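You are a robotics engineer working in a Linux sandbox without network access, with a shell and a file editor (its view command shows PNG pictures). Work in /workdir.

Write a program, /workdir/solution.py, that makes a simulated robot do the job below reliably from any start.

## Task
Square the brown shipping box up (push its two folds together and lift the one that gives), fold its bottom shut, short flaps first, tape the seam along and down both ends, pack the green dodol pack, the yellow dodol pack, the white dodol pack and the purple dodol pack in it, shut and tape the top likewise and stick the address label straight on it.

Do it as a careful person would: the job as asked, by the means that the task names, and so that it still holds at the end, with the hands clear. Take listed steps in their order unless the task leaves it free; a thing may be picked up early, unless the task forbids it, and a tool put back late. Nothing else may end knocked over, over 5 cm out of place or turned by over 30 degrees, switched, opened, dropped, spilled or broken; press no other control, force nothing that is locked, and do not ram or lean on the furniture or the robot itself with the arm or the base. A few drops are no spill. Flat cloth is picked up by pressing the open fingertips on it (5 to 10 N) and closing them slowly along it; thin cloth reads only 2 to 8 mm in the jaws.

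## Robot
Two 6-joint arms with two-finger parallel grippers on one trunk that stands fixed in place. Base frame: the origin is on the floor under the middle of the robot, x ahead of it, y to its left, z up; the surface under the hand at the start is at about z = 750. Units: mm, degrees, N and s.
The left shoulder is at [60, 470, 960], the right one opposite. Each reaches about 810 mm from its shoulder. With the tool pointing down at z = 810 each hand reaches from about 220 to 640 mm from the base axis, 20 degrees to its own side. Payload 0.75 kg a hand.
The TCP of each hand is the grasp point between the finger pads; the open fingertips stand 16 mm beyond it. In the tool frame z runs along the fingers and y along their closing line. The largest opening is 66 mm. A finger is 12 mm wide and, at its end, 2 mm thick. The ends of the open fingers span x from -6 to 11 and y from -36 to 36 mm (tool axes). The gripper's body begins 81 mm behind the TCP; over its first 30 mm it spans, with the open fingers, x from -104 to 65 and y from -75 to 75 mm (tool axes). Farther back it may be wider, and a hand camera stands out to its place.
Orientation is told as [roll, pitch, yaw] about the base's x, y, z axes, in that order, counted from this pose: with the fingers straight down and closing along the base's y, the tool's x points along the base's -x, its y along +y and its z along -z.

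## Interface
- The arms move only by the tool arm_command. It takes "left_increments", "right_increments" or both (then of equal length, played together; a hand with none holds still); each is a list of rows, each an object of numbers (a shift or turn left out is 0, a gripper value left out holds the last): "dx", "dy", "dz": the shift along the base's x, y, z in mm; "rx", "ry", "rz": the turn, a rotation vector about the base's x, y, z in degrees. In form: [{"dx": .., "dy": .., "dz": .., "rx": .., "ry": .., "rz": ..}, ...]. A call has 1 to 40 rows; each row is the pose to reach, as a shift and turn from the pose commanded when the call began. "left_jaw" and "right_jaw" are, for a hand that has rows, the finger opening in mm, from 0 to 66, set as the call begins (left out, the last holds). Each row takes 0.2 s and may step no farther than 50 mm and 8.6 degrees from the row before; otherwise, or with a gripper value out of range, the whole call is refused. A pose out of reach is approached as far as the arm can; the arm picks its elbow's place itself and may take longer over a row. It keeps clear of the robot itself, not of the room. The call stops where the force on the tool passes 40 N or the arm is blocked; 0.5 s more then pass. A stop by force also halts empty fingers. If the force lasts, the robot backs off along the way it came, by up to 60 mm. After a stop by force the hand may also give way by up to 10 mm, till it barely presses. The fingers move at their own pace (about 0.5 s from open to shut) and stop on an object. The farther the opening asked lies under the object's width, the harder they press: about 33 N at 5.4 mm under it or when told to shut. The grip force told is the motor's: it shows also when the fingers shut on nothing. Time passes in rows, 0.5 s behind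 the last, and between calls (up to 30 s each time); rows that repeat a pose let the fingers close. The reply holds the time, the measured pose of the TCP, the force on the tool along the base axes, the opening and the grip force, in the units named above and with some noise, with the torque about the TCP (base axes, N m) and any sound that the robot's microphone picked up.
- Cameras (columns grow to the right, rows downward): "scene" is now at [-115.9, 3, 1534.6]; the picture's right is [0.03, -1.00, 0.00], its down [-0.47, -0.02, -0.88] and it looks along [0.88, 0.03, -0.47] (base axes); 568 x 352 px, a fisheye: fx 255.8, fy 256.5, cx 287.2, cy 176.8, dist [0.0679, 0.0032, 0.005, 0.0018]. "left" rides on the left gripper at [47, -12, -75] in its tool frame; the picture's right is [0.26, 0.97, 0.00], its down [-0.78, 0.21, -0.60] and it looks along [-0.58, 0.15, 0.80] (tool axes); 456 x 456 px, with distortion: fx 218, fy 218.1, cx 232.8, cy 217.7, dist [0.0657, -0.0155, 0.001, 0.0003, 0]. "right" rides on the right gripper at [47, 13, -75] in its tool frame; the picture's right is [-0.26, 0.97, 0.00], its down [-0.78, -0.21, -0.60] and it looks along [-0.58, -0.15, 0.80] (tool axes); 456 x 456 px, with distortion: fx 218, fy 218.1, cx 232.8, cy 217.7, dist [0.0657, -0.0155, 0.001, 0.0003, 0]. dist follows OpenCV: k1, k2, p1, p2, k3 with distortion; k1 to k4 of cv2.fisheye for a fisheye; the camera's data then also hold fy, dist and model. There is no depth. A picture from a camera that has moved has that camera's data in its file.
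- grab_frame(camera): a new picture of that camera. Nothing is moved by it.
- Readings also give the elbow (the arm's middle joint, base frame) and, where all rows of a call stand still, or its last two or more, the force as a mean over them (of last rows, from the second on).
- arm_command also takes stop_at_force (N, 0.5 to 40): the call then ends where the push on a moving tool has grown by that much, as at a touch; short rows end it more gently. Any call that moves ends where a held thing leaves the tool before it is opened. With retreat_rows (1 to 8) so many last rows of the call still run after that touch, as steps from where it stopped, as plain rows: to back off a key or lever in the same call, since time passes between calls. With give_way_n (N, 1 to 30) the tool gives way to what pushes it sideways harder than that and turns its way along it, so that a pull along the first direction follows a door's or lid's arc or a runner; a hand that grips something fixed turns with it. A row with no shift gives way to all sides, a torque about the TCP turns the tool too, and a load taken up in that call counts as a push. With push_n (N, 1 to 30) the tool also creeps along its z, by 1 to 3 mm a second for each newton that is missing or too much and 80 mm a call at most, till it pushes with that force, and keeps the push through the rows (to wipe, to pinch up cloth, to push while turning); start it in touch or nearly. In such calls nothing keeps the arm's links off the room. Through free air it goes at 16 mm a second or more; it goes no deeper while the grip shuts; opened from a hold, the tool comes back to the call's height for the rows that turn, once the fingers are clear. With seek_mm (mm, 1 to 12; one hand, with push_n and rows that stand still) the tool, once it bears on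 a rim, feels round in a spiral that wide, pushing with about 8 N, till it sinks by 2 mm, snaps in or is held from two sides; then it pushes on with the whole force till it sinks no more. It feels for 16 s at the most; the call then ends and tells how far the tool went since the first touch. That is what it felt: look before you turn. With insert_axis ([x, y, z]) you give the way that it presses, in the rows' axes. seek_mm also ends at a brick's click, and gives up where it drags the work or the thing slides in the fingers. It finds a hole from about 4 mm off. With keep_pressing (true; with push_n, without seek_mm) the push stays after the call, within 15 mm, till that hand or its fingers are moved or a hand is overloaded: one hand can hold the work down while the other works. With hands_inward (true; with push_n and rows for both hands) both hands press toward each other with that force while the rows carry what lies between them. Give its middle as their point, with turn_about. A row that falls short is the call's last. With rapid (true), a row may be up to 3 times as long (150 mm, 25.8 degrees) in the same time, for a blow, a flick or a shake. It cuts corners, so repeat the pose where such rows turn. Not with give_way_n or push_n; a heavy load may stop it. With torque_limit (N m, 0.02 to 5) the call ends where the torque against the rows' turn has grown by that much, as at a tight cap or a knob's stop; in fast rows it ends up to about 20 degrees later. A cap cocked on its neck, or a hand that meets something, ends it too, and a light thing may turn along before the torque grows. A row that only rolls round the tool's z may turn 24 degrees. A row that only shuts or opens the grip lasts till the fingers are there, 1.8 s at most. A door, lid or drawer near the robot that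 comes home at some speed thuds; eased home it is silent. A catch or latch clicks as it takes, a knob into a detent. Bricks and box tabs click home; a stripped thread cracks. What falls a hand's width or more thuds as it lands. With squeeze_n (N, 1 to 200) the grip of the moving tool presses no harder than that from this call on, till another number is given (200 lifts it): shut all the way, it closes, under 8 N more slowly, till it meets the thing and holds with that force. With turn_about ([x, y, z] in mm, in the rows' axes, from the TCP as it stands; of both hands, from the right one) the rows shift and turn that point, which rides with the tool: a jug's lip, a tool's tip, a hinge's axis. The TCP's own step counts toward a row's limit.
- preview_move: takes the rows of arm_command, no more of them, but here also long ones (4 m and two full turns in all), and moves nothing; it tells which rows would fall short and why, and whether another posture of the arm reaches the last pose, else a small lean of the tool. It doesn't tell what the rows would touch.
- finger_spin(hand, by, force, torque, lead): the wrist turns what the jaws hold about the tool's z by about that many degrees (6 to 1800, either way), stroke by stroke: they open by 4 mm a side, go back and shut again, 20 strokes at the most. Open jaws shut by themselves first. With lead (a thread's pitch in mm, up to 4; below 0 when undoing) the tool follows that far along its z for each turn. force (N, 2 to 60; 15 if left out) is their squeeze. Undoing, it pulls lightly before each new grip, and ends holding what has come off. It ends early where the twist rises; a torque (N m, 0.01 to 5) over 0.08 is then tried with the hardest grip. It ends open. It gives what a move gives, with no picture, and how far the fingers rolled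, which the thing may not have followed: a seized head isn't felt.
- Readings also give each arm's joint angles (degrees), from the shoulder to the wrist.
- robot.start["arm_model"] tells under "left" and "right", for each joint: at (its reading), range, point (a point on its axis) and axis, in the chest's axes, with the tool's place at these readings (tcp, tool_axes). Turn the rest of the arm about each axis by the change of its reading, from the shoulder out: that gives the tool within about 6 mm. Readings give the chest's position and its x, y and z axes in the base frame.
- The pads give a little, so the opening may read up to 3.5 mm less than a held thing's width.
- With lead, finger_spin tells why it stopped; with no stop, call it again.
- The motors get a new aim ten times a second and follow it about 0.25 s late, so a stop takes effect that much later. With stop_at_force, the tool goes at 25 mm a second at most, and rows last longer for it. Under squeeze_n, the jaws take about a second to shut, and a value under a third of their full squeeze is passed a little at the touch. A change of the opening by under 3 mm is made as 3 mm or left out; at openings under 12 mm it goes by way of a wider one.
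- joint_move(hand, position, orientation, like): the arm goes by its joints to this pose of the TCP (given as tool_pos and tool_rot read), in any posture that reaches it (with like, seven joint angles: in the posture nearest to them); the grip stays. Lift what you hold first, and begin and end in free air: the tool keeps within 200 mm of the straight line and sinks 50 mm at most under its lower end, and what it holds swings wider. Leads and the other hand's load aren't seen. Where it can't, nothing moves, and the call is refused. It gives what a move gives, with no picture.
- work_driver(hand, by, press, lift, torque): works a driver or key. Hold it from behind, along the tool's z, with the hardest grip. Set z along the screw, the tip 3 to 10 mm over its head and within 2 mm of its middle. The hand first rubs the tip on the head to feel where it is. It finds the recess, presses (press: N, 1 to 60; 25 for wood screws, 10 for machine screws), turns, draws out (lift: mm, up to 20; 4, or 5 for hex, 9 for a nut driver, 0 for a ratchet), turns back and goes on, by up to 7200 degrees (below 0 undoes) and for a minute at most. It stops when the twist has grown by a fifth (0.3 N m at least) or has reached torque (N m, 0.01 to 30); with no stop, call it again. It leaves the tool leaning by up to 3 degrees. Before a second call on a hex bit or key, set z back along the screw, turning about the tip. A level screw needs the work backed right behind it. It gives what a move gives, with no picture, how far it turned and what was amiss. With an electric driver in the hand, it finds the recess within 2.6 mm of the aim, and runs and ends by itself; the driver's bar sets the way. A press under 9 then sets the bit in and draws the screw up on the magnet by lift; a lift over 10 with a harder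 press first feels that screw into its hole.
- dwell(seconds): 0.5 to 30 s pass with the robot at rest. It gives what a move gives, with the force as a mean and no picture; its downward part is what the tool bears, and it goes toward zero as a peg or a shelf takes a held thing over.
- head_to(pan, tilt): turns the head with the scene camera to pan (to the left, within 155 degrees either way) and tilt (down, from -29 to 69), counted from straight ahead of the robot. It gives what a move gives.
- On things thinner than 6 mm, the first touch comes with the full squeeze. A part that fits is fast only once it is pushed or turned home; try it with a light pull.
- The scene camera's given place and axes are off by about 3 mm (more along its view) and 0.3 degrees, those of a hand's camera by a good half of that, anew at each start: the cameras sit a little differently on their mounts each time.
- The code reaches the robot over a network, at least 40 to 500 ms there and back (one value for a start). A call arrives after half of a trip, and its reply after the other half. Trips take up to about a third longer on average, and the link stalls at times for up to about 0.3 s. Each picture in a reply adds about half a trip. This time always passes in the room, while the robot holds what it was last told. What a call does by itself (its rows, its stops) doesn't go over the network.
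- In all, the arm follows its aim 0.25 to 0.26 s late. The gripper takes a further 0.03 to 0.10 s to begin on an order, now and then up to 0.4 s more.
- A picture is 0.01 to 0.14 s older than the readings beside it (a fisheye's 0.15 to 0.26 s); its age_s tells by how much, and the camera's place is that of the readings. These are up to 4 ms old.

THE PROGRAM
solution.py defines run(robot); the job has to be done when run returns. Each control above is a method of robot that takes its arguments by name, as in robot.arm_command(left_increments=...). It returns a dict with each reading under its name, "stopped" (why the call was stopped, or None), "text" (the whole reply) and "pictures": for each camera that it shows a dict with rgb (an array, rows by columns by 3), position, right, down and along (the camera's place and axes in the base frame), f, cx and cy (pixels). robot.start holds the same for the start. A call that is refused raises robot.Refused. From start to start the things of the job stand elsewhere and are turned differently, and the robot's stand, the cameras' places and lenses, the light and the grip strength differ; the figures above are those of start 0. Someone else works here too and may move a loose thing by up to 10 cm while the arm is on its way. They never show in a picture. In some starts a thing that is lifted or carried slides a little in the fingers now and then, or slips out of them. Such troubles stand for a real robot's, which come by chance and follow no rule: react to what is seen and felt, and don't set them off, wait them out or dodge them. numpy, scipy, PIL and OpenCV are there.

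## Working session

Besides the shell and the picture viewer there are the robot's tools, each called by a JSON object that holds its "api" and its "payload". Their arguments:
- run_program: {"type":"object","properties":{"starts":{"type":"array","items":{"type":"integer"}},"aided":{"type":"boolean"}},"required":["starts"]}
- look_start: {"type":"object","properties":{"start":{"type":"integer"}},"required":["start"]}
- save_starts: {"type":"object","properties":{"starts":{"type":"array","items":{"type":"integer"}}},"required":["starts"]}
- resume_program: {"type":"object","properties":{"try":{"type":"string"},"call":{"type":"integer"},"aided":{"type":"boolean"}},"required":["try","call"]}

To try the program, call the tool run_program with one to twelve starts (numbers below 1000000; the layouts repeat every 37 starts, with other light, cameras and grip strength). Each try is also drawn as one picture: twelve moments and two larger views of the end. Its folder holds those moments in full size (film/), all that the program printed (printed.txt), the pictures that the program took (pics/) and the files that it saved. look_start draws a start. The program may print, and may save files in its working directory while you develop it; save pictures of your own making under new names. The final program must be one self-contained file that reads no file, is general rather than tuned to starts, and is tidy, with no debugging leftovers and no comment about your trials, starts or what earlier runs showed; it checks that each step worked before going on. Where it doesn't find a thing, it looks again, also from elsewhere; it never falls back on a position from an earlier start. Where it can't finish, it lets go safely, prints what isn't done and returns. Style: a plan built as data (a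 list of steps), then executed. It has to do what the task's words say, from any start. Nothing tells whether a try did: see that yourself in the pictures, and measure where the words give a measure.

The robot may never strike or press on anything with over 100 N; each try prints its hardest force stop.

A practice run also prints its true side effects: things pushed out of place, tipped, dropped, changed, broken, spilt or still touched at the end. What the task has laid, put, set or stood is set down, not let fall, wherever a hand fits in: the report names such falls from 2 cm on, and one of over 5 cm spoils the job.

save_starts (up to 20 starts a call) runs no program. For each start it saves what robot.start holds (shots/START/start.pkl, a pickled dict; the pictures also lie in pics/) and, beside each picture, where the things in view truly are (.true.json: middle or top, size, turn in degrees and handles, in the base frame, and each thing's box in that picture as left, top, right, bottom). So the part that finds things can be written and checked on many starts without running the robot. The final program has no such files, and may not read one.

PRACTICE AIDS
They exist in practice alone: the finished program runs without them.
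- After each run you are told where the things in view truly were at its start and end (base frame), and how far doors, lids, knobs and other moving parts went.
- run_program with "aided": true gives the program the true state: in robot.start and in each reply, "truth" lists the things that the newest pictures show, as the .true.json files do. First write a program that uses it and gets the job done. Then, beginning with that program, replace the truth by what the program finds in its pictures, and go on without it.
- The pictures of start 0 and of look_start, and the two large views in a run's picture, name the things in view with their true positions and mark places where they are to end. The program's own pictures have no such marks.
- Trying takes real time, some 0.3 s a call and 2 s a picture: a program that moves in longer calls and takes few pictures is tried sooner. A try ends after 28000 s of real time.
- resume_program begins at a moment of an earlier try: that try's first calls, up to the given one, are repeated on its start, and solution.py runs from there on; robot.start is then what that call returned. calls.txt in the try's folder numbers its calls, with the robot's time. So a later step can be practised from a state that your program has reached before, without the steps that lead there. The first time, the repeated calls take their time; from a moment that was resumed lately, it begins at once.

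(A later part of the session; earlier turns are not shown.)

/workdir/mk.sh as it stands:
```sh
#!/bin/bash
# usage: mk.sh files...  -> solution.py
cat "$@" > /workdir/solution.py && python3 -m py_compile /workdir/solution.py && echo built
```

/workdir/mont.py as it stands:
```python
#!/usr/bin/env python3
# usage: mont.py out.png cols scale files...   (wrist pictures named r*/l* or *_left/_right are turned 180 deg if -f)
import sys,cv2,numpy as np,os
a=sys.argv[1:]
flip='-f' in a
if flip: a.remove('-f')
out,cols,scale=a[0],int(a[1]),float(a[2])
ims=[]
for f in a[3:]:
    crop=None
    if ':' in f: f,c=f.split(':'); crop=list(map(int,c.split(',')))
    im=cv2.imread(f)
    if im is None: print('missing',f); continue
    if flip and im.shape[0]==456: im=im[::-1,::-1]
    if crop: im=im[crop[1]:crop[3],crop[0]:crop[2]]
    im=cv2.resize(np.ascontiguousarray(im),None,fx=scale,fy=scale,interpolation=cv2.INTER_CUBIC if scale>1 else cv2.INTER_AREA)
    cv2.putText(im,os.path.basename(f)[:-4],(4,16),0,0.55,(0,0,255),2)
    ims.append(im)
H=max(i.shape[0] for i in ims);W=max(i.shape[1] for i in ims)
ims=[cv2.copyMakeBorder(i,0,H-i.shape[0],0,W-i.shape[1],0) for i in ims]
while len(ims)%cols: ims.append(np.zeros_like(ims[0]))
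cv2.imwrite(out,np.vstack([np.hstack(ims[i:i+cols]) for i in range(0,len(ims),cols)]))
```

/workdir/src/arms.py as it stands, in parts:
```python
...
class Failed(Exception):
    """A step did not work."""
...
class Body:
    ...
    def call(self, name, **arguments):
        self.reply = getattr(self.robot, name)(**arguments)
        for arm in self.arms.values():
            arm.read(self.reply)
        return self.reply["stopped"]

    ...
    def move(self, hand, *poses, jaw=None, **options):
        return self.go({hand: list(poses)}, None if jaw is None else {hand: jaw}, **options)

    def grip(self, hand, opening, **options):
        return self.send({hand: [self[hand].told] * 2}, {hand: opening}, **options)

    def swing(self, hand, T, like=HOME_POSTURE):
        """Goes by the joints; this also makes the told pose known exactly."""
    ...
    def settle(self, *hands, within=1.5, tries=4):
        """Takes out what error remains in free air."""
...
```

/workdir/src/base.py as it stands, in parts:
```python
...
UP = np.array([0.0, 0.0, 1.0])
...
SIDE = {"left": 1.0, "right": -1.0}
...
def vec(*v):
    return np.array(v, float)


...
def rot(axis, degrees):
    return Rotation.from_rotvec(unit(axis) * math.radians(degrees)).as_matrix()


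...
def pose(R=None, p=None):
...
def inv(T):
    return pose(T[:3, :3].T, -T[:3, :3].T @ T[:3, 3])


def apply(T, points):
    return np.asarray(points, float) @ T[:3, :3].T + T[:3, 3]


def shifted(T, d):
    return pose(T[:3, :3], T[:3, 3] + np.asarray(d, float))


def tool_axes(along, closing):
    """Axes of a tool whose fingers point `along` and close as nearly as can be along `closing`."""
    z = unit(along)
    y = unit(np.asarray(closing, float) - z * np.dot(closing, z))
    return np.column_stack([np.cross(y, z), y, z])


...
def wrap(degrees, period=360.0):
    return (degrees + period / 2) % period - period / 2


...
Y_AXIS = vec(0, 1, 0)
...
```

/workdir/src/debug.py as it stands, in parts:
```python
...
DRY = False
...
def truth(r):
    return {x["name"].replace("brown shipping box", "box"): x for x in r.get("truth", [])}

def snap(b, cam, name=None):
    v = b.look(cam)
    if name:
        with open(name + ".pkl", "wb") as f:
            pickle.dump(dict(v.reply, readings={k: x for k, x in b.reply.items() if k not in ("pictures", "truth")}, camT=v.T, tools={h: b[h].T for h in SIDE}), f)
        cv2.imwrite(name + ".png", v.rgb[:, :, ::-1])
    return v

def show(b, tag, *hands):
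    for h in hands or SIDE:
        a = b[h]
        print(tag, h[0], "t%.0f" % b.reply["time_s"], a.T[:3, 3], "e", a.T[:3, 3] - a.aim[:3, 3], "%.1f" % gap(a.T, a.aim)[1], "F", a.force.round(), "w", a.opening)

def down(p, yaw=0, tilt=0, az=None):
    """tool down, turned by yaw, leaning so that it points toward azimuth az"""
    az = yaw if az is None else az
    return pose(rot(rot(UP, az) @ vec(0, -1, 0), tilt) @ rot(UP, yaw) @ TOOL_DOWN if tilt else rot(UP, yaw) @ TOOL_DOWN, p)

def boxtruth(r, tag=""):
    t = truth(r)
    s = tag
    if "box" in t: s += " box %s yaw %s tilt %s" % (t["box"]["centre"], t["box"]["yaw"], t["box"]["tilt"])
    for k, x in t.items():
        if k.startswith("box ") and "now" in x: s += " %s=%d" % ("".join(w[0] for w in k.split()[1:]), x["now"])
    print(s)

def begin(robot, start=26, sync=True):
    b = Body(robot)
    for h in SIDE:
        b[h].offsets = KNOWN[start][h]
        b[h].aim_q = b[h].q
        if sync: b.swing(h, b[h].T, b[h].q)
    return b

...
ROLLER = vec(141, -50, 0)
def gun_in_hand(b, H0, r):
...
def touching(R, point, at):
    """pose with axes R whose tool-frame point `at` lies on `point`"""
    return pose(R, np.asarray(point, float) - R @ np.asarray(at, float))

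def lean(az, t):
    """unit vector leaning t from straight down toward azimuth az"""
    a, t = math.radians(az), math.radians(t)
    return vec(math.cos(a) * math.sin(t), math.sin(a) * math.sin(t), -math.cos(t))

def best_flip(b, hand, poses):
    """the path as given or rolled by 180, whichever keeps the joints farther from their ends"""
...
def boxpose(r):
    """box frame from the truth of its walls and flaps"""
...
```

```bash
cd /workdir; sed -n 84,104p runs/022_start26/calls.txt | tr '\n' ';'
cat > exp/e15.py <<'E'

def run(robot):
    b = begin(robot)
    B = boxpose(snap(b, "scene", "s0").reply)
    def rep(tag, cam="scene"): show(b, tag); r = snap(b, cam, tag).reply; boxtruth(r); return boxpose(r)
    c = B[:3, 3]; yaw = wrap(math.degrees(math.atan2(B[1, 0], B[0, 0])), 180)
    S = pose(rot(UP, yaw), (c[0], c[1], 927))
    def spot(s, x, a, r, off):
        a = math.radians(a)
        u, w = r * math.sin(a) - off * math.cos(a), r * math.cos(a) + off * math.sin(a)
        return vec(x, s * (80 - u), w)
    def finger(h, a, r, tilt, off):
        s = SIDE[h]
        return S @ touching(tool_axes(lean(-90 * s, tilt), (s, 0, 0)), spot(s, -35, a, r, off + 3.5), (-4 if a < 90 - tilt else 11, 0, 16))
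    def both(a, off=0): return {h: finger(h, a, 50, np.interp(a, (0, 90), (60, 45)), off) for h in SIDE}
    def go(*states, **kw): return b.go({h: [s[h] for s in states] for h in SIDE}, **kw)
    pre = both(0, 22)
    for h in SIDE:
        b.move(h, shifted(b[h].aim, (0, SIDE[h] * 40, 20)), jaw=66)
        b.swing(h, shifted(pre[h], (0, SIDE[h] * 30, 70)))
    go(pre); b.settle("left", "right"); rep("pre")
    go(both(0), both(15), both(29), both(45), step=8); rep("a45")
    go(both(60), both(75), both(90), step=8); rep("a90")
    b.call("dwell", seconds=10)
    b.move("right", finger("right", 90, 42, 45, 0), step=5)
    b.move("left", finger("left", 90, 60, 50, 3), finger("left", 90, 95, 52, 3), finger("left", 90, 95, 52, -3), step=6); rep("cross")
    b.move("right", shifted(b["right"].aim, (0, -40, 60))); rep("held")
    snap(b, "left", "l"); snap(b, "right", "r")
E
./mk.sh src/base.py src/cam.py src/boxmodel.py src/arms.py src/debug.py exp/e15.py; python3 dry.py runs/022_start26/turned.pkl 2>&1 | tail -3
```

```text
84 154.2 s grab_frame;85 155.4 s joint_move;86 156.5 s joint_move;87 156.8 s grab_frame;88 159.1 s joint_move;89 161.3 s arm_command;90 163.2 s arm_command;91 164.8 s arm_command;92 168.8 s arm_command;93 170.5 s arm_command;94 172.0 s arm_command;95 173.3 s arm_command;96 173.7 s grab_frame;97 175.2 s arm_command;98 176.7 s arm_command;99 177.7 s arm_command;100 180.3 s joint_move;101 181.3 s arm_command;102 183.4 s joint_move;103 184.9 s arm_command;104 185.9 s arm_command;built
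box at [401.8 -61.  879. ] x [1.0, -0.02, 0.0] z [0.0, -0.0, -1.0] n 10 err 1.9
box at [401.8 -61.  879. ] x [1.0, -0.02, 0.0] z [0.0, -0.0, -1.0] n 10 err 1.9
dry ok, t 204.3
```

{"api": "resume_program", "payload": {"try": "022_start26", "call": 96, "aided": true}}

```text
start 26: the program ran to its end; ended at 224 s after 31 calls; force stops 4, the hardest at 40 N; side effects: order front bottom is still touched; picture: runs/023_start26/film.png
truly, at the start (base frame, mm): brown shipping box middle [440.0, -97.0, 752.0], turned -90.0 degrees; green dodol pack middle [346.0, 207.0, 768.0], turned -170.0 degrees; brown shipping box inside top [398.0, -97.0, 833.0], turned -90.0 degrees; yellow dodol pack middle [330.0, 98.0, 768.0], turned 0.0 degrees; white dodol pack middle [467.0, 196.0, 768.0], turned -100.0 degrees; purple dodol pack middle [448.0, 98.0, 768.0], turned 6.0 degrees; address label middle [563.0, 158.0, 825.0], turned -90.0 degrees; brown shipping box left bottom flap middle [355.0, -67.0, 758.0], turned to 0.0 degrees (shut 90.0, open 0.0); brown shipping box front bottom flap middle [351.0, -97.0, 752.0], turned to 0.0 degrees (shut 90.0, open 0.0); brown shipping box left wall middle [440.0, -67.0, 758.0], turned to 2.0 degrees (shut 90.0, open 0.0); brown shipping box back bottom flap middle [351.0, -257.0, 761.0], turned to 0.0 degrees (shut 90.0, open 0.0); brown shipping box back wall middle [440.0, -257.0, 761.0], turned to 178.0 degrees (shut 90.0, open 0.0); brown shipping box left top flap middle [525.0, -67.0, 758.0], turned to 0.0 degrees (shut 90.0, open 0.0); brown shipping box front top flap middle [529.0, -97.0, 752.0], turned to 0.0 degrees (shut 90.0, open 0.0); brown shipping box back top flap middle [529.0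, -257.0, 761.0], turned to 0.0 degrees (shut 90.0, open 0.0); label feeder middle [601.0, 158.0, 787.0], turned -90.0 degrees
truly, at the end (base frame, mm): brown shipping box middle [416.0, 24.0, 879.0], turned 175.0 degrees; green dodol pack middle [346.0, 207.0, 768.0], turned -170.0 degrees; brown shipping box inside top [409.0, -58.0, 921.0], turned 175.0 degrees; yellow dodol pack middle [330.0, 98.0, 768.0], turned 0.0 degrees; white dodol pack middle [467.0, 196.0, 768.0], turned -100.0 degrees; purple dodol pack middle [449.0, 111.0, 768.0], turned 2.0 degrees; address label middle [563.0, 158.0, 825.0], turned -90.0 degrees; brown shipping box front bottom flap middle [415.0, 23.0, 968.0], turned to 1.7 degrees (shut 90.0, open 0.0); brown shipping box back bottom flap middle [398.0, -138.0, 968.0], turned to 1.5 degrees (shut 90.0, open 0.0); brown shipping box left bottom flap middle [479.0, -63.0, 931.0], turned to 78.4 degrees (shut 90.0, open 0.0); brown shipping box back wall middle [398.0, -139.0, 879.0], turned to 91.4 degrees (shut 90.0, open 0.0); brown shipping box right bottom flap middle [334.0, -52.0, 934.0], turned to 74.2 degrees (shut 90.0, open 0.0); brown shipping box left wall middle [518.0, -67.0, 879.0], turned to 88.6 degrees (shut 90.0, open 0.0); brown shipping box front top flap middle [416.0, 24.0, 790.0], turned to 0.0 degrees (shut 90.0, open 0.0); brown shipping box right wall middle [295.0, -48.0, 879.0], turned to 88.6 degrees (shut 90.0, open 0.0); brown shipping box left top flap middle [518.0, -67.0, 794.0], turned to 0.0 degrees (shut 90.0, open 0.0)
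truly, parts that move: brown shipping box left bottom flap turns from 90 (shut) to 0 (open) degrees: 0 at the start, 0 to 78.4 on the way, 78.4 at the end; brown shipping box front bottom flap turns from 90 (shut) to 0 (open) degrees: 0 at the start, -0.7 to 9.1 on the way, 1.7 at the end; brown shipping box left wall turns from 90 (shut) to 0 (open) degrees: 2 at the start, 2 to 89.9 on the way, 88.6 at the end; brown shipping box back bottom flap turns from 90 (shut) to 0 (open) degrees: 0 at the start, -2.6 to 8.8 on the way, 1.5 at the end; brown shipping box back wall turns from 90 (shut) to 0 (open) degrees: 178 at the start, 90.1 to 178 on the way, 91.4 at the end; brown shipping box left top flap turns from 90 (shut) to 0 (open) degrees: 0 at the start, 0 to 0 on the way, 0 at the end; brown shipping box front top flap turns from 90 (shut) to 0 (open) degrees: 0 at the start, 0 to 1.7 on the way, 0 at the end; brown shipping box back top flap turns from 90 (shut) to 0 (open) degrees: 0 at the start, -1.1 to 0.7 on the way, 0.5 at the end
box at [401.8 -61.  879. ] x [1.0, -0.02, 0.0] z [0.0, -0.0, -1.0] n 10 err 1.9
pre l t189 [368.2  61.7 978.7] e [-0.6  0.8 -2.8] 0.5 F [-1.  1. -3.] w 66.0
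pre r t189 [ 365.4 -181.6  983.1] e [0.6 0.2 1.6] 0.7 F [2. 1. 5.] w 66.0
 box [405.0, 21.0, 879.0] yaw -180.0 tilt 90 bbf=0 fbf=0 bw=92 rbf=74 lbf=78 rw=87 ftf=0 btf=0 lw=87
box at [401.8 -61.  879. ] x [1.0, -0.02, 0.0] z [0.0, -0.0, -1.0] n 10 err 1.9
stopped: stopped in row 10 (left hand): the force on the tool passed its limit at 40 N (the readings are from after the stop); the commanded pose is now the measured one
a45 l t195 [396.1  32.3 978.5] e [ 2.1  2.2 -0.3] 0.3 F [-2.  3. -2.] w 66.0
a45 r t195 [ 386.9 -153.4  978.8] e [ 0.8 -1.4  0.3] 0.4 F [ 2. -2. -0.] w 66.0
 box [404.0, 22.0, 879.0] yaw 179.0 tilt 90 fbf=7 bbf=6 bw=90 rbf=74 lbf=78 rw=89 lw=89 btf=0 ftf=0 rtf=0
box at [403. -60. 879.] x [1.0, -0.02, -0.0] z [-0.0, 0.0, -1.0] n 11 err 0.3
stopped: stopped in row 6 (left hand): the force on the tool passed its limit at 40 N (the readings are from after the stop); the commanded pose is now the measured one
a90 l t199 [413.8  33.  975.6] e [ 2.2  2.3 -0.4] 0.3 F [-2.  4. -2.] w 66.0
a90 r t199 [ 399.3 -155.7  973.3] e [ 1.  -1.4  0.4] 0.3 F [-1. -0. -1.] w 66.0
 box [406.0, 21.0, 879.0] yaw 179.0 tilt 90 bbf=4 fbf=5 bw=90 lbf=78 rbf=74 lw=89 rw=89 btf=0 ftf=0 ltf=0
box at [403.5 -60.5 879. ] x [1.0, -0.03, -0.0] z [-0.0, 0.0, -1.0] n 11 err 0.4
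stopped: stopped in row 14 (right hand): the force on the tool passed its limit at 40 N (the readings are from after the stop); the commanded pose is now the measured one
stopped: stopped in row 12 (left hand): the force on the tool passed its limit at 40 N (the readings are from after the stop); the commanded pose is now the measured one
cross l t220 [444.1  39.9 955.4] e [ 0.6  0.8 -0.3] 0.1 F [-3.  2. -3.] w 66.0
cross r t220 [ 409.8 -154.   944.8] e [ 14.6 -19.6  -2.9] 2.3 F [-0. -2.  0.] w 66.0
 box [416.0, 24.0, 879.0] yaw 175.0 tilt 90 bbf=1 fbf=1 bw=91 lbf=78 rbf=74 lw=88 btf=0 rw=88 ftf=0
box at [406.8 -57.5 879. ] x [1.0, -0.1, 0.0] z [0.0, 0.0, -1.0] n 10 err 1.4
held l t222 [444.5  39.9 955.9] e [1.  0.8 0.2] 0.1 F [-2.  1. -2.] w 66.0
held r t222 [ 409.2 -192.5 1003.5] e [ 13.9 -18.   -4.1] 2.1 F [-2.  1. -6.] w 66.0
 box [416.0, 24.0, 879.0] yaw 175.0 tilt 90 fbf=1 bbf=1 lbf=78 bw=91 rbf=74 lw=88 ftf=0 rw=88 ltf=0
box at [406.9 -57.4 879. ] x [1.0, -0.09, 0.0] z [0.0, 0.0, -1.0] n 10 err 1.5
```

```bash
cd /workdir
cat > exp/e16.py <<'E'

def run(robot):
    b = begin(robot)
    B = boxpose(snap(b, "scene", "s0").reply)
    def rep(tag, cam="scene"): boxtruth(snap(b, cam, tag).reply, tag + " t%.0f" % b.reply["time_s"])
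    c = B[:3, 3]; yaw = math.degrees(math.atan2(B[1, 0], B[0, 0])) + 90
    S = pose(rot(UP, yaw), (c[0], c[1], 923))
    def finger(h, a, r, tilt, off=3.5):
        s = SIDE[h]; a = math.radians(a)
        u, w = r * math.sin(a) - off * math.cos(a), r * math.cos(a) + off * math.sin(a)
        return S @ touching(tool_axes(lean(-90 * s, tilt), (s, 0, 0)), (0, s * (110 - u), w), (11, 0, 16))
    def both(a, off=3.5): return {h: finger(h, a, 50, np.interp(a, (70, 90, 130, 150), (28, 25, 15, 10)), off) for h in SIDE}
    def go(*states, **kw): return b.go({h: [s[h] for s in states] for h in SIDE}, **kw)
    pre = both(70, 25)
    for h in SIDE: b.swing(h, shifted(pre[h], (0, SIDE[h] * 10, 70)))
    go(pre); b.settle("left", "right")
    for top, secs in ((128, 30), (128, 60), (128, 120), (138, 20), (148, 20)):
        go(*[both(a) for a in (75, 90, 105, 120, top)], step=10)
        for k in range(max(1, secs // 30)): b.call("dwell", seconds=min(secs, 30))
        rep("a%d" % top)
        go(both(110), both(85), pre, step=12); rep("rest")
        if secs == 120 or top == 148:
            b.call("dwell", seconds=30); rep("later")
E
./mk.sh src/base.py src/cam.py src/boxmodel.py src/arms.py src/debug.py exp/e16.py; python3 dry.py runs/021_start26/r130.pkl 2>&1 | tail -3
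```

```text
built
box at [390.1 -73.8 879. ] x [0.0, -1.0, -0.0] z [-0.0, 0.0, -1.0] n 10 err 2.5
dry ok, t 497.70000000000005
```

{"api": "resume_program", "payload": {"try": "021_start26", "call": 84, "aided": true}}

```text
start 26: the program ran to its end; ended at 521 s after 43 calls; force stops 0; side effects: none; picture: runs/024_start26/film.png
truly, at the start (base frame, mm): brown shipping box middle [440.0, -97.0, 752.0], turned -90.0 degrees; green dodol pack middle [346.0, 207.0, 768.0], turned -170.0 degrees; brown shipping box inside top [398.0, -97.0, 833.0], turned -90.0 degrees; yellow dodol pack middle [330.0, 98.0, 768.0], turned 0.0 degrees; white dodol pack middle [467.0, 196.0, 768.0], turned -100.0 degrees; purple dodol pack middle [448.0, 98.0, 768.0], turned 6.0 degrees; address label middle [563.0, 158.0, 825.0], turned -90.0 degrees; brown shipping box left bottom flap middle [355.0, -67.0, 758.0], turned to 0.0 degrees (shut 90.0, open 0.0); brown shipping box front bottom flap middle [351.0, -97.0, 752.0], turned to 0.0 degrees (shut 90.0, open 0.0); brown shipping box left wall middle [440.0, -67.0, 758.0], turned to 2.0 degrees (shut 90.0, open 0.0); brown shipping box back bottom flap middle [351.0, -257.0, 761.0], turned to 0.0 degrees (shut 90.0, open 0.0); brown shipping box back wall middle [440.0, -257.0, 761.0], turned to 178.0 degrees (shut 90.0, open 0.0); brown shipping box left top flap middle [525.0, -67.0, 758.0], turned to 0.0 degrees (shut 90.0, open 0.0); brown shipping box front top flap middle [529.0, -97.0, 752.0], turned to 0.0 degrees (shut 90.0, open 0.0); brown shipping box back top flap middle [529.0, -257.0, 761.0], turned to 0.0 degrees (shut 90.0, open 0.0); label feeder middle [601.0, 158.0, 787.0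], turned -90.0 degrees
truly, at the end (base frame, mm): brown shipping box middle [487.0, -79.0, 879.0], turned 89.0 degrees; green dodol pack middle [346.0, 207.0, 768.0], turned -170.0 degrees; brown shipping box inside top [406.0, -78.0, 921.0], turned 89.0 degrees; yellow dodol pack middle [330.0, 98.0, 768.0], turned 0.0 degrees; white dodol pack middle [467.0, 196.0, 768.0], turned -100.0 degrees; purple dodol pack middle [449.0, 111.0, 768.0], turned 2.0 degrees; address label middle [563.0, 158.0, 825.0], turned -90.0 degrees; brown shipping box left bottom flap middle [406.0, -146.0, 919.0], turned to 96.3 degrees (shut 90.0, open 0.0); brown shipping box right bottom flap middle [406.0, -3.0, 920.0], turned to 94.5 degrees (shut 90.0, open 0.0); brown shipping box left wall middle [404.0, -187.0, 879.0], turned to 87.9 degrees (shut 90.0, open 0.0); brown shipping box front bottom flap middle [488.0, -79.0, 968.0], turned to -1.3 degrees (shut 90.0, open 0.0); brown shipping box right wall middle [408.0, 37.0, 879.0], turned to 87.9 degrees (shut 90.0, open 0.0); brown shipping box back bottom flap middle [323.0, -70.0, 968.0], turned to -0.8 degrees (shut 90.0, open 0.0); brown shipping box back wall middle [324.0, -70.0, 879.0], turned to 92.1 degrees (shut 90.0, open 0.0); brown shipping box right top flap middle [408.0, 37.0, 794.0], turned to 0.0 degrees (shut 90.0, open 0.0); brown shipping box front top flap middle [486.0, -79.0, 790.0], turned to 1.7 degrees (shut 90.0, open 0.0)
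truly, parts that move: brown shipping box left bottom flap turns from 90 (shut) to 0 (open) degrees: 0 at the start, 0 to 158.9 on the way, 96.3 at the end; brown shipping box front bottom flap turns from 90 (shut) to 0 (open) degrees: 0 at the start, -2.9 to 0 on the way, -1.3 at the end; brown shipping box left wall turns from 90 (shut) to 0 (open) degrees: 2 at the start, 2 to 88 on the way, 87.9 at the end; brown shipping box back bottom flap turns from 90 (shut) to 0 (open) degrees: 0 at the start, -1 to 0 on the way, -0.8 at the end; brown shipping box back wall turns from 90 (shut) to 0 (open) degrees: 178 at the start, 92 to 178 on the way, 92.1 at the end; brown shipping box left top flap turns from 90 (shut) to 0 (open) degrees: 0 at the start, 0 to 0 on the way, 0 at the end; brown shipping box front top flap turns from 90 (shut) to 0 (open) degrees: 0 at the start, 0 to 3 on the way, 1.7 at the end; brown shipping box back top flap turns from 90 (shut) to 0 (open) degrees: 0 at the start, 0 to 1.7 on the way, 0.1 at the end
box at [389.8 -73.7 879. ] x [0.0, -1.0, -0.0] z [-0.0, 0.0, -1.0] n 10 err 2.5
a128 t201 box [482.0, -74.0, 879.0] yaw 91.0 tilt 90 lbf=132 rbf=123 lw=88 rw=88 fbf=-2 bw=92 bbf=0 rtf=0 ftf=3
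rest t204 box [475.0, -76.0, 879.0] yaw 91.0 tilt 90 rbf=74 lbf=80 bbf=0 lw=87 rw=87 fbf=-1 bw=92 rtf=0 btf=1
a128 t269 box [485.0, -77.0, 879.0] yaw 90.0 tilt 90 lbf=133 rbf=127 lw=87 rw=87 fbf=-1 bw=92 bbf=0 rtf=0 ftf=2
rest t272 box [478.0, -78.0, 879.0] yaw 89.0 tilt 90 rbf=76 lbf=80 bbf=0 rw=87 lw=87 fbf=-1 bw=92 rtf=0 btf=1
a128 t399 box [488.0, -79.0, 879.0] yaw 89.0 tilt 90 lbf=132 rbf=128 lw=87 rw=87 fbf=-1 bw=92 bbf=-1 rtf=0 ftf=2
rest t402 box [480.0, -79.0, 879.0] yaw 90.0 tilt 90 rbf=77 lbf=80 bbf=-1 rw=87 lw=87 fbf=-1 bw=92 rtf=0 btf=1
later t433 box [480.0, -79.0, 879.0] yaw 90.0 tilt 90 rbf=77 lbf=80 bbf=-1 fbf=-1 rw=87 lw=87 bw=92 rtf=0 btf=1
a138 t458 box [487.0, -79.0, 879.0] yaw 90.0 tilt 90 lbf=146 rbf=141 lw=87 rw=87 bw=92 rtf=0 fbf=-1 bbf=0 ftf=2
rest t461 box [479.0, -80.0, 879.0] yaw 89.0 tilt 90 rbf=85 lbf=89 bbf=0 lw=87 rw=87 fbf=-1 bw=92 rtf=0 btf=0
a148 t486 box [487.0, -79.0, 879.0] yaw 89.0 tilt 90 lbf=158 rbf=155 lw=87 rw=87 rtf=0 bw=92 fbf=-1 bbf=0 ftf=1
rest t489 box [487.0, -79.0, 879.0] yaw 89.0 tilt 90 lbf=96 rbf=94 lw=87 rw=87 fbf=-1 bbf=0 bw=92 rtf=0 ftf=1
later t520 box [487.0, -79.0, 879.0] yaw 89.0 tilt 90 lbf=96 rbf=94 lw=87 fbf=-1 rw=87 bbf=0 bw=92 rtf=0 ftf=1
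```

```bash
cd /workdir; tail -2 runs/024_start26/calls.txt
cat > exp/e17.py <<'E'

def run(robot):
    b = begin(robot)
    B = boxpose(snap(b, "scene", "s0").reply)
    def rep(tag, cam="scene"): show(b, tag); r = snap(b, cam, tag).reply; boxtruth(r); return boxpose(r)
    def go(*states, **kw):
        if b.go({h: [s[h] for s in states] for h in SIDE}, **kw): raise Failed("stop")
    go({h: shifted(b[h].aim, (0, 20 * SIDE[h], 60)) for h in SIDE}, {h: shifted(b[h].aim, (0, 130 * SIDE[h], 110)) for h in SIDE})
    grasp = B @ pose(tool_axes((0, 0, 1), (0, 1, 0)), (0, 81.75, -48 - 81 + 16))
    H = inv(B) @ grasp
    def at(yaw, c): return pose(rot(UP, yaw) @ np.diag([1., -1, -1]), c)
    path = [shifted(grasp, (0, 0, 70)), grasp, shifted(grasp, (0, 0, 20)), at(-45, (395, -70, 899)) @ H, at(0, (400, -60, 899)) @ H, at(0, (400, -60, 878)) @ H]
    path, q0 = best_flip(b, "right", path)
    b.swing("right", path[0], q0)
    b.move("right", path[0], jaw=40); b.settle("right"); b.move("right", path[1], step=15); b.grip("right", 0)
    b.move("right", *path[2:5], step=20); b.move("right", path[5], step=6); b.grip("right", 40)
    b.move("right", shifted(b["right"].aim, (0, 0, 70)), jaw=40)
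    B = rep("turned")
    if DRY: B = at(0, (400, -60, 879))
    c = B[:3, 3]; yaw = wrap(math.degrees(math.atan2(B[1, 0], B[0, 0])), 180)
    S = pose(rot(UP, yaw), (c[0], c[1], 927))
    def spot(s, x, a, r, off):
        a = math.radians(a)
        u, w = r * math.sin(a) - off * math.cos(a), r * math.cos(a) + off * math.sin(a)
        return vec(x, s * (80 - u), w)
    def finger(h, a, r, tilt, off):
        s = SIDE[h]
        return S @ touching(tool_axes(lean(-90 * s, tilt), (s, 0, 0)), spot(s, -35, a, r, off + 3.5), (-4 if a < 90 - tilt else 11, 0, 16))
    def both(a, off=0): return {h: finger(h, a, 50, np.interp(a, (0, 90), (60, 45)), off) for h in SIDE}
    pre = both(0, 22)
    for h in SIDE:
        b.move(h, shifted(b[h].aim, (0, SIDE[h] * 40, 20)), jaw=66)
        b.swing(h, shifted(pre[h], (0, SIDE[h] * 30, 70)))
    go(pre); b.settle("left", "right"); rep("pre")
    go(both(0), both(15), both(29), both(45), step=8); rep("a45")
    go(both(60), both(75), both(90), step=8); rep("a90")
    b.call("dwell", seconds=10)
    b.move("right", finger("right", 90, 42, 45, 0), step=5)
    b.move("left", finger("left", 90, 60, 50, 3), finger("left", 90, 95, 52, 3), finger("left", 90, 95, 52, -3), step=6); rep("cross")
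    b.move("right", shifted(b["right"].aim, (0, -40, 60))); rep("held")
    snap(b, "left", "l"); snap(b, "right", "r")
E
./mk.sh src/base.py src/cam.py src/boxmodel.py src/arms.py src/debug.py exp/e17.py; python3 dry.py runs/024_start26/later.pkl 2>&1 | tail -3
```

```text
126 520.2 s dwell
127 520.6 s grab_frame
built
box at [405.6 -74.9 879. ] x [-0.03, -1.0, 0.0] z [-0.0, -0.0, -1.0] n 10 err 2.4
box at [405.6 -74.9 879. ] x [-0.03, -1.0, 0.0] z [-0.0, -0.0, -1.0] n 10 err 2.4
dry ok, t 566.2000000000002
```

{"api": "resume_program", "payload": {"try": "024_start26", "call": 127, "aided": true}}

```text
start 26: the program ran to its end; ended at 580 s after 35 calls; force stops 0; side effects: order back bottom is still touched; order front bottom is still touched; picture: runs/025_start26/film.png
truly, at the start (base frame, mm): brown shipping box middle [440.0, -97.0, 752.0], turned -90.0 degrees; green dodol pack middle [346.0, 207.0, 768.0], turned -170.0 degrees; brown shipping box inside top [398.0, -97.0, 833.0], turned -90.0 degrees; yellow dodol pack middle [330.0, 98.0, 768.0], turned 0.0 degrees; white dodol pack middle [467.0, 196.0, 768.0], turned -100.0 degrees; purple dodol pack middle [448.0, 98.0, 768.0], turned 6.0 degrees; address label middle [563.0, 158.0, 825.0], turned -90.0 degrees; brown shipping box left bottom flap middle [355.0, -67.0, 758.0], turned to 0.0 degrees (shut 90.0, open 0.0); brown shipping box front bottom flap middle [351.0, -97.0, 752.0], turned to 0.0 degrees (shut 90.0, open 0.0); brown shipping box left wall middle [440.0, -67.0, 758.0], turned to 2.0 degrees (shut 90.0, open 0.0); brown shipping box back bottom flap middle [351.0, -257.0, 761.0], turned to 0.0 degrees (shut 90.0, open 0.0); brown shipping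 box back wall middle [440.0, -257.0, 761.0], turned to 178.0 degrees (shut 90.0, open 0.0); brown shipping box left top flap middle [525.0, -67.0, 758.0], turned to 0.0 degrees (shut 90.0, open 0.0); brown shipping box front top flap middle [529.0, -97.0, 752.0], turned to 0.0 degrees (shut 90.0, open 0.0); brown shipping box back top flap middle [529.0, -257.0, 761.0], turned to 0.0 degrees (shut 90.0, open 0.0); label feeder middle [601.0, 158.0, 787.0], turned -90.0 degrees
truly, at the end (base frame, mm): brown shipping box middle [407.0, 17.0, 879.0], turned 178.0 degrees; green dodol pack middle [346.0, 207.0, 768.0], turned -170.0 degrees; brown shipping box inside top [404.0, -64.0, 921.0], turned 178.0 degrees; yellow dodol pack middle [330.0, 98.0, 768.0], turned 0.0 degrees; white dodol pack middle [467.0, 196.0, 768.0], turned -100.0 degrees; purple dodol pack middle [449.0, 111.0, 768.0], turned 2.0 degrees; address label middle [563.0, 158.0, 825.0], turned -90.0 degrees; brown shipping box back bottom flap middle [398.0, -106.0, 935.0], turned to 79.2 degrees (shut 90.0, open 0.0); brown shipping box right bottom flap middle [330.0, -63.0, 920.0], turned to 94.3 degrees (shut 90.0, open 0.0); brown shipping box front bottom flap middle [406.0, -22.0, 939.0], turned to 73.6 degrees (shut 90.0, open 0.0); brown shipping box left bottom flap middle [473.0, -66.0, 919.0], turned to 96.0 degrees (shut 90.0, open 0.0); brown shipping box right wall middle [290.0, -61.0, 879.0], turned to 88.1 degrees (shut 90.0, open 0.0); brown shipping box back wall middle [396.0, -146.0, 879.0], turned to 91.9 degrees (shut 90.0, open 0.0); brown shipping box right top flap middle [290.0, -60.0, 794.0], turned to -0.0 degrees (shut 90.0, open 0.0); label feeder middle [601.0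, 158.0, 787.0], turned -90.0 degrees; red tape gun middle [459.0, -498.0, 779.0], turned 10.0 degrees
truly, parts that move: brown shipping box left bottom flap turns from 90 (shut) to 0 (open) degrees: 0 at the start, 0 to 158.9 on the way, 96 at the end; brown shipping box front bottom flap turns from 90 (shut) to 0 (open) degrees: 0 at the start, -2.9 to 77 on the way, 73.6 at the end; brown shipping box left wall turns from 90 (shut) to 0 (open) degrees: 2 at the start, 2 to 88.1 on the way, 88.1 at the end; brown shipping box back bottom flap turns from 90 (shut) to 0 (open) degrees: 0 at the start, -2.7 to 81.2 on the way, 79.2 at the end; brown shipping box back wall turns from 90 (shut) to 0 (open) degrees: 178 at the start, 91.9 to 178 on the way, 91.9 at the end; brown shipping box left top flap turns from 90 (shut) to 0 (open) degrees: 0 at the start, 0 to 0 on the way, 0 at the end; brown shipping box front top flap turns from 90 (shut) to 0 (open) degrees: 0 at the start, 0 to 3 on the way, 0.6 at the end; brown shipping box back top flap turns from 90 (shut) to 0 (open) degrees: 0 at the start, -1.2 to 3.1 on the way, 1.7 at the end
box at [405.6 -74.9 879. ] x [-0.03, -1.0, 0.0] z [-0.0, -0.0, -1.0] n 10 err 2.4
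right score 21 [ 56.4  25.5  53.5   0.1 101.1 -31.8] [  44.    23.2   70.9    0.    85.9 -136. ]
turned l t541 [ 407.6  148.  1109.9] e [-2.4  2.1  0.5] 0.1 F [ 5. -5.  1.] w 0.0
turned r t541 [ 401.7 -143.3 1059.8] e [ 1.7 -1.5 -1.2] 0.4 F [-12. -11.  -8.] w 40.3
 box [405.0, 20.0, 879.0] yaw -180.0 tilt 90 bbf=0 rbf=94 lbf=96 bw=92 fbf=-1 rw=87 lw=87 btf=0 rtf=0
box at [401.8 -62.2 879. ] x [1.0, -0.01, -0.0] z [-0.0, -0.0, -1.0] n 10 err 2.2
pre l t555 [367.9  60.7 980.3] e [-0.4  1.1 -1.2] 0.3 F [ 3. -3.  1.] w 66.0
pre r t555 [ 365.5 -182.   981.1] e [ 0.3  1.1 -0.5] 0.4 F [-1.  1.  0.] w 66.0
 box [405.0, 20.0, 879.0] yaw -180.0 tilt 90 bbf=0 fbf=-1 bw=92 rbf=94 lbf=96 rw=87 btf=0 ftf=1 lw=87
box at [402. -62. 879.] x [1.0, -0.02, 0.0] z [0.0, -0.0, -1.0] n 10 err 1.8
a45 l t558 [377.   -2.6 985.5] e [9.6 6.  2.2] 1.1 F [-8. 16.  1.] w 66.0
a45 r t558 [ 371.1 -120.3  981. ] e [ 5.  -5.4 -2.3] 0.9 F [ -6. -15.  -0.] w 66.0
 box [408.0, 23.0, 879.0] yaw 179.0 tilt 90 bbf=38 fbf=40 rbf=94 bw=92 lbf=96 rw=87 lw=87 btf=0 ftf=1
box at [403.5 -58.5 879. ] x [1.0, -0.04, 0.0] z [-0.0, -0.0, -1.0] n 10 err 1.6
a90 l t561 [376.4 -24.3 959.5] e [9.2 3.9 9.9] 1.4 F [-8. 13.  2.] w 65.7
a90 r t561 [371.8 -96.3 955.2] e [ 5.4 -1.   5.7] 0.6 F [ -7. -12.   5.] w 66.0
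 box [408.0, 25.0, 879.0] yaw 179.0 tilt 90 bbf=81 fbf=76 rbf=94 bw=92 lbf=96 rw=87 lw=87 btf=-1 ftf=2
box at [403.5 -56.3 879. ] x [1.0, -0.03, 0.0] z [0.0, -0.0, -1.0] n 10 err 2.2
cross l t576 [370.  -71.2 958.1] e [ 3.3 -0.2 12.1] 1.2 F [1. 0. 7.] w 66.0
cross r t576 [ 367.7 -104.   957.3] e [ 1.5 -0.7  7.7] 0.9 F [6. 5. 1.] w 66.0
 box [407.0, 16.0, 879.0] yaw 178.0 tilt 90 bbf=79 rbf=94 fbf=73 bw=91 lbf=96 rw=88 lw=88 btf=2 rtf=0
box at [401.5 -65.4 879. ] x [1.0, -0.05, -0.0] z [-0.0, -0.0, -1.0] n 10 err 1.8
held l t578 [369.2 -71.5 958.2] e [ 2.5 -0.6 12.2] 1.4 F [ 1. -1.  7.] w 66.0
held r t578 [ 366.2 -142.5 1012.5] e [-0.1  0.8  2.9] 0.2 F [-2. -0. -7.] w 66.0
 box [407.0, 17.0, 879.0] yaw 178.0 tilt 90 bbf=79 rbf=94 fbf=73 lbf=96 rw=88 bw=91 lw=88 rtf=0 btf=1
box at [401.5 -64.7 879. ] x [1.0, -0.05, -0.0] z [-0.0, -0.0, -1.0] n 10 err 1.8
```

```bash
cd /workdir; tail -1 runs/025_start26/calls.txt
python3 mont.py v/a.png 2 1.3 runs/025_start26/a45.png:150,60,450,300 runs/025_start26/held.png:150,60,450,300 runs/025_start26/l.png runs/025_start26/r.png
```

```text
162 580.1 s grab_frame
```

View /workdir/v/a.png

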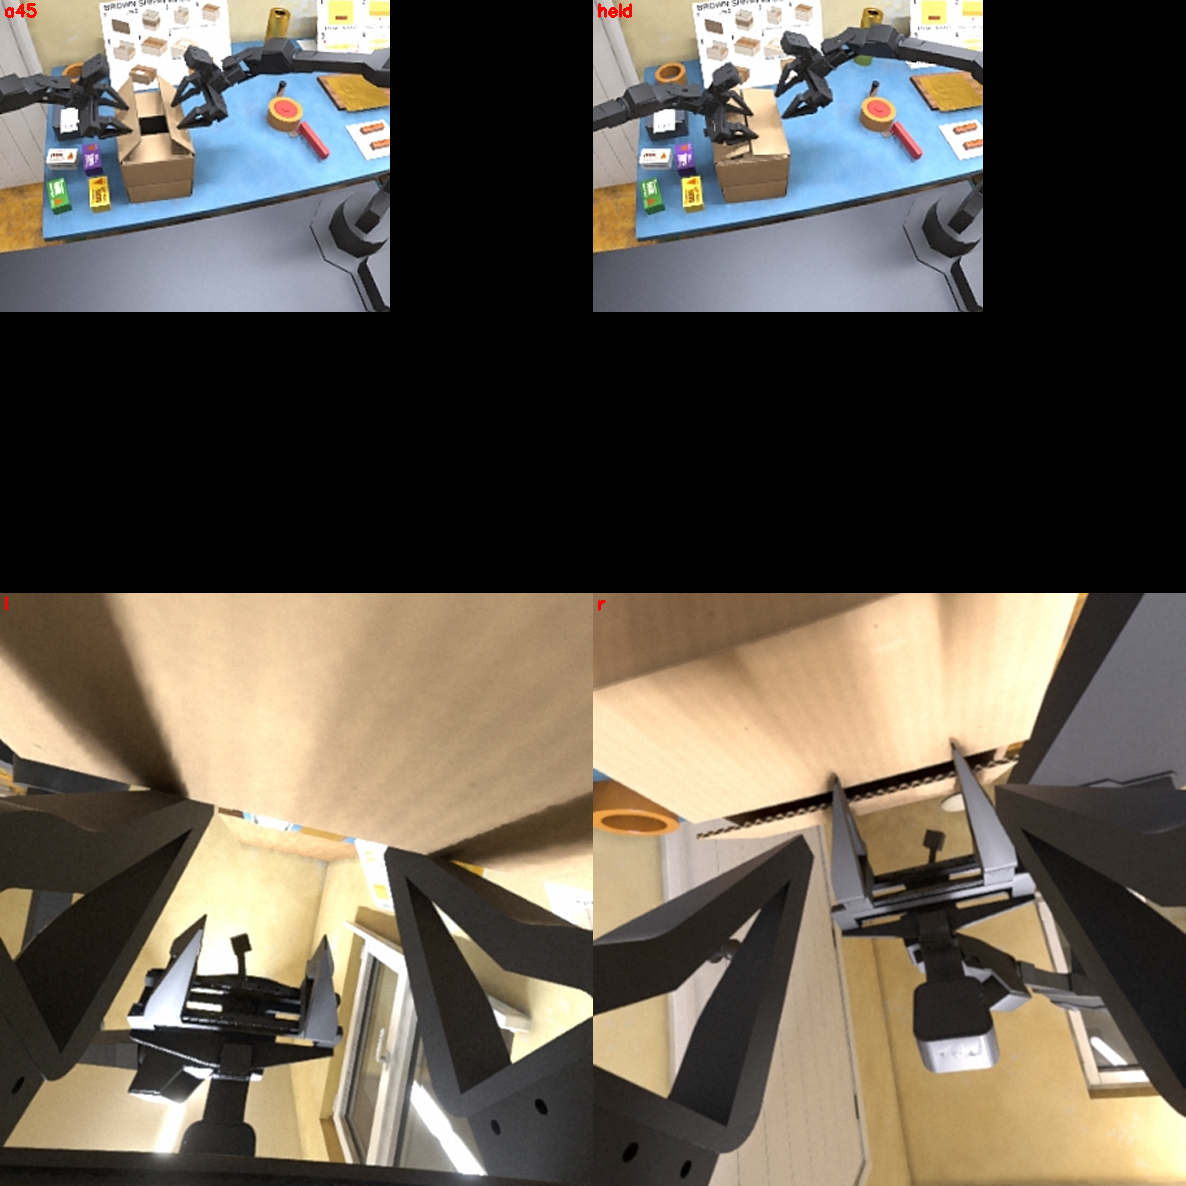

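```bash
cd /workdir; cat > exp/e18.py <<'E'

def run(robot):
    b = begin(robot, sync=False)
    b.swing("right", b["right"].T, b["right"].q)
    L = b["left"]
    L.told = pose(L.read_T[:3, :3], L.read_T[:3, 3])
    b.swing("left", shifted(L.T, (0, 0, -10)), L.q)
    b.move("left", shifted(L.aim, (0, 0, -16)), step=5)
    r = snap(b, "scene", "s0").reply; B = boxpose(r); boxtruth(r); show(b, "held")
    names = set(truth(r))
    G = pose(rot(UP, 10), (459, -498, 779))
    grasp = G @ down((-44, -18, -4), 0, 30)
    b.move("right", shifted(b["right"].aim, (0, -80, 30)), jaw=50)
    b.swing("right", shifted(grasp, (0, 0, 120)))
    b.move("right", shifted(grasp, (0, 0, 60))); b.move("right", grasp, step=15); b.settle("right"); show(b, "g", "right")
    b.grip("right", 0)
    b["right"].load = (0.4, vec(-60, 0, 30))
    H = inv(grasp) @ G
    b.move("right", shifted(grasp, (0, 0, 60)), step=10)
    if not DRY: H = gun_in_hand(b, H, snap(b, "scene", "s1").reply)
    c = B[:3, 3]; yaw = wrap(math.degrees(math.atan2(B[1, 0], B[0, 0])), 180)
    S = pose(rot(UP, yaw), (c[0], c[1], 930.5))
    def at(x, z, tilt=0, y=0):
        R = rot(Y_AXIS, -tilt) @ np.column_stack([(0, 0, -1), (1, 0, 0), (0, -1, 0)])
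        return S @ pose(R, vec(x, y, z) - R @ ROLLER) @ inv(H)
    b.move("right", shifted(grasp, (0, 0, 200)), at(140, -20, 0, -170), at(148, -50, 0, -100), at(148, -55), turn=5); b.settle("right")
    r = snap(b, "scene", "s2").reply
    if not DRY and "red tape gun" in truth(r): H = gun_in_hand(b, H, r)
    b.move("right", at(146, -55)); b.settle("right")
    def step(tag, *poses, **kw):
        b.move("right", *poses, step=6, turn=3, hold=1, **kw)
        print(tag, "roller", apply(inv(S) @ b["right"].T @ H, ROLLER), "F", b["right"].force, [l for l in b.reply["text"].split("\n") if "ound" in l or "hear" in l])
        v = snap(b, "scene", tag); snap(b, "right", tag + "r"); snap(b, "left", tag + "l")
        boxtruth(v.reply); print("   ", [n for n in truth(v.reply) if n not in names])
    step("touch", at(120, -55))
    step("up", at(120, -8))
    step("edge", at(118, 2), at(111, 8), at(100, 7))
    step("top", at(45, 5, 10))
E
./mk.sh src/base.py src/cam.py src/boxmodel.py src/arms.py src/debug.py exp/e18.py; python3 dry.py runs/025_start26/held.pkl 2>&1 | tail -3
```

```text
built
top roller [43.7  4.6 34.2] F [-1.9 -0.3 -6.6] []
    []
dry ok, t 612.0999999999999
```

{"api": "resume_program", "payload": {"try": "025_start26", "call": 162, "aided": true}}

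```text
start 26: the program crashed; ended at 597 s after 12 calls; force stops 0; side effects: order back bottom is still touched; order gun is still touched; order front bottom is still touched; picture: runs/026_start26/film.png
truly, at the start (base frame, mm): brown shipping box middle [440.0, -97.0, 752.0], turned -90.0 degrees; green dodol pack middle [346.0, 207.0, 768.0], turned -170.0 degrees; brown shipping box inside top [398.0, -97.0, 833.0], turned -90.0 degrees; yellow dodol pack middle [330.0, 98.0, 768.0], turned 0.0 degrees; white dodol pack middle [467.0, 196.0, 768.0], turned -100.0 degrees; purple dodol pack middle [448.0, 98.0, 768.0], turned 6.0 degrees; address label middle [563.0, 158.0, 825.0], turned -90.0 degrees; brown shipping box left bottom flap middle [355.0, -67.0, 758.0], turned to 0.0 degrees (shut 90.0, open 0.0); brown shipping box front bottom flap middle [351.0, -97.0, 752.0], turned to 0.0 degrees (shut 90.0, open 0.0); brown shipping box left wall middle [440.0, -67.0, 758.0], turned to 2.0 degrees (shut 90.0, open 0.0); brown shipping box back bottom flap middle [351.0, -257.0, 761.0], turned to 0.0 degrees (shut 90.0, open 0.0); brown shipping box back wall middle [440.0, -257.0, 761.0], turned to 178.0 degrees (shut 90.0, open 0.0); brown shipping box left top flap middle [525.0, -67.0, 758.0], turned to 0.0 degrees (shut 90.0, open 0.0); brown shipping box front top flap middle [529.0, -97.0, 752.0], turned to 0.0 degrees (shut 90.0, open 0.0); brown shipping box back top flap middle [529.0, -257.0, 761.0], turned to 0.0 degrees (shut 90.0, open 0.0); label feeder middle [601.0, 158.0, 787.0], turned -90.0 degrees
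truly, at the end (base frame, mm): brown shipping box middle [407.0, 21.0, 879.0], turned 178.0 degrees; green dodol pack middle [346.0, 207.0, 768.0], turned -170.0 degrees; brown shipping box inside top [404.0, -60.0, 921.0], turned 178.0 degrees; yellow dodol pack middle [330.0, 98.0, 768.0], turned 0.0 degrees; white dodol pack middle [467.0, 196.0, 768.0], turned -100.0 degrees; purple dodol pack middle [449.0, 111.0, 768.0], turned 2.0 degrees; address label middle [563.0, 158.0, 825.0], turned -90.0 degrees; brown shipping box back bottom flap middle [398.0, -101.0, 927.0], turned to 90.4 degrees (shut 90.0, open 0.0); brown shipping box right bottom flap middle [331.0, -59.0, 920.0], turned to 94.3 degrees (shut 90.0, open 0.0); brown shipping box front bottom flap middle [406.0, -19.0, 932.0], turned to 82.5 degrees (shut 90.0, open 0.0); red tape gun middle [461.0, -497.0, 836.0], turned 11.0 degrees; brown shipping box back wall middle [396.0, -142.0, 879.0], turned to 91.9 degrees (shut 90.0, open 0.0); brown shipping box right wall middle [290.0, -57.0, 879.0], turned to 88.1 degrees (shut 90.0, open 0.0); brown shipping box left bottom flap middle [473.0, -62.0, 919.0], turned to 96.0 degrees (shut 90.0, open 0.0); brown shipping box left wall middle [514.0, -64.0, 879.0], turned to 88.1 degrees (shut 90.0, open 0.0); brown shipping box right top flap middle [290.0, -57.0, 794.0], turned to -0.0 degrees (shut 90.0, open 0.0)
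truly, parts that move: brown shipping box left bottom flap turns from 90 (shut) to 0 (open) degrees: 0 at the start, 0 to 96.3 on the way, 96 at the end; brown shipping box front bottom flap turns from 90 (shut) to 0 (open) degrees: 0 at the start, -1.3 to 82.5 on the way, 82.5 at the end; brown shipping box left wall turns from 90 (shut) to 0 (open) degrees: 2 at the start, 2 to 88.1 on the way, 88.1 at the end; brown shipping box back bottom flap turns from 90 (shut) to 0 (open) degrees: 0 at the start, -2.7 to 90.4 on the way, 90.4 at the end; brown shipping box back wall turns from 90 (shut) to 0 (open) degrees: 178 at the start, 91.9 to 178 on the way, 91.9 at the end; brown shipping box left top flap turns from 90 (shut) to 0 (open) degrees: 0 at the start, 0 to 0 on the way, -0 at the end; brown shipping box front top flap turns from 90 (shut) to 0 (open) degrees: 0 at the start, 0 to 2.7 on the way, 0.6 at the end; brown shipping box back top flap turns from 90 (shut) to 0 (open) degrees: 0 at the start, -1.2 to 3.1 on the way, -0.6 at the end
box at [401.5 -61.4 879. ] x [1.0, -0.05, -0.0] z [-0.0, -0.0, -1.0] n 10 err 1.8
 box [407.0, 20.0, 879.0] yaw 178.0 tilt 90 bbf=89 rbf=94 fbf=81 bw=91 rw=88 lbf=96 lw=88 rtf=0 btf=0
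held l t584 [369.5 -74.6 946.7] e [ 0.2 -2.7 15.2] 1.6 F [ 4. -6. 10.] w 66.0
held r t584 [ 366.7 -142.5 1014.6] e [0.3 0.3 1.1] 0.3 F [ 0.  0. -1.] w 66.0
g r t592 [ 418.5 -523.4  774.3] e [-0.3 -0.  -0.7] 0.3 F [ 2. -1.  3.] w 49.9
in hand [ 5.8 -2.9 -1.9 -1.5 -0.1  0.2] 0.2
Traceback (most recent call last):
  File "solution.py", line 590, in run
    b.move("right", shifted(grasp, (0, 0, 200)), at(140, -20, 0, -170), at(148, -50, 0, -100), at(148, -55), turn=5); b.settle("right")
    ~~~~~~^^^^^^^^^^^^^^^^^^^^^^^^^^^^^^^^^^^^^^^^^^^^^^^^^^^^^^^^^^^^^^^^^^^^^^^^^^^^^^^^^^^^^^^^^^^^^^^^^^^^^^^^^^
  File "solution.py", line 410, in move
    return self.go({hand: list(poses)}, None if jaw is None else {hand: jaw}, **options)
           ~~~~~~~^^^^^^^^^^^^^^^^^^^^^^^^^^^^^^^^^^^^^^^^^^^^^^^^^^^^^^^^^^^^^^^^^^^^^^
  File "solution.py", line 405, in go
    raise Failed(f"the {hand} hand cannot follow a path to {paths[hand][-1][:3, 3].round()}")
<run_path>.Failed: the right hand cannot follow a path to [ 584.  -63. 1062.]
```

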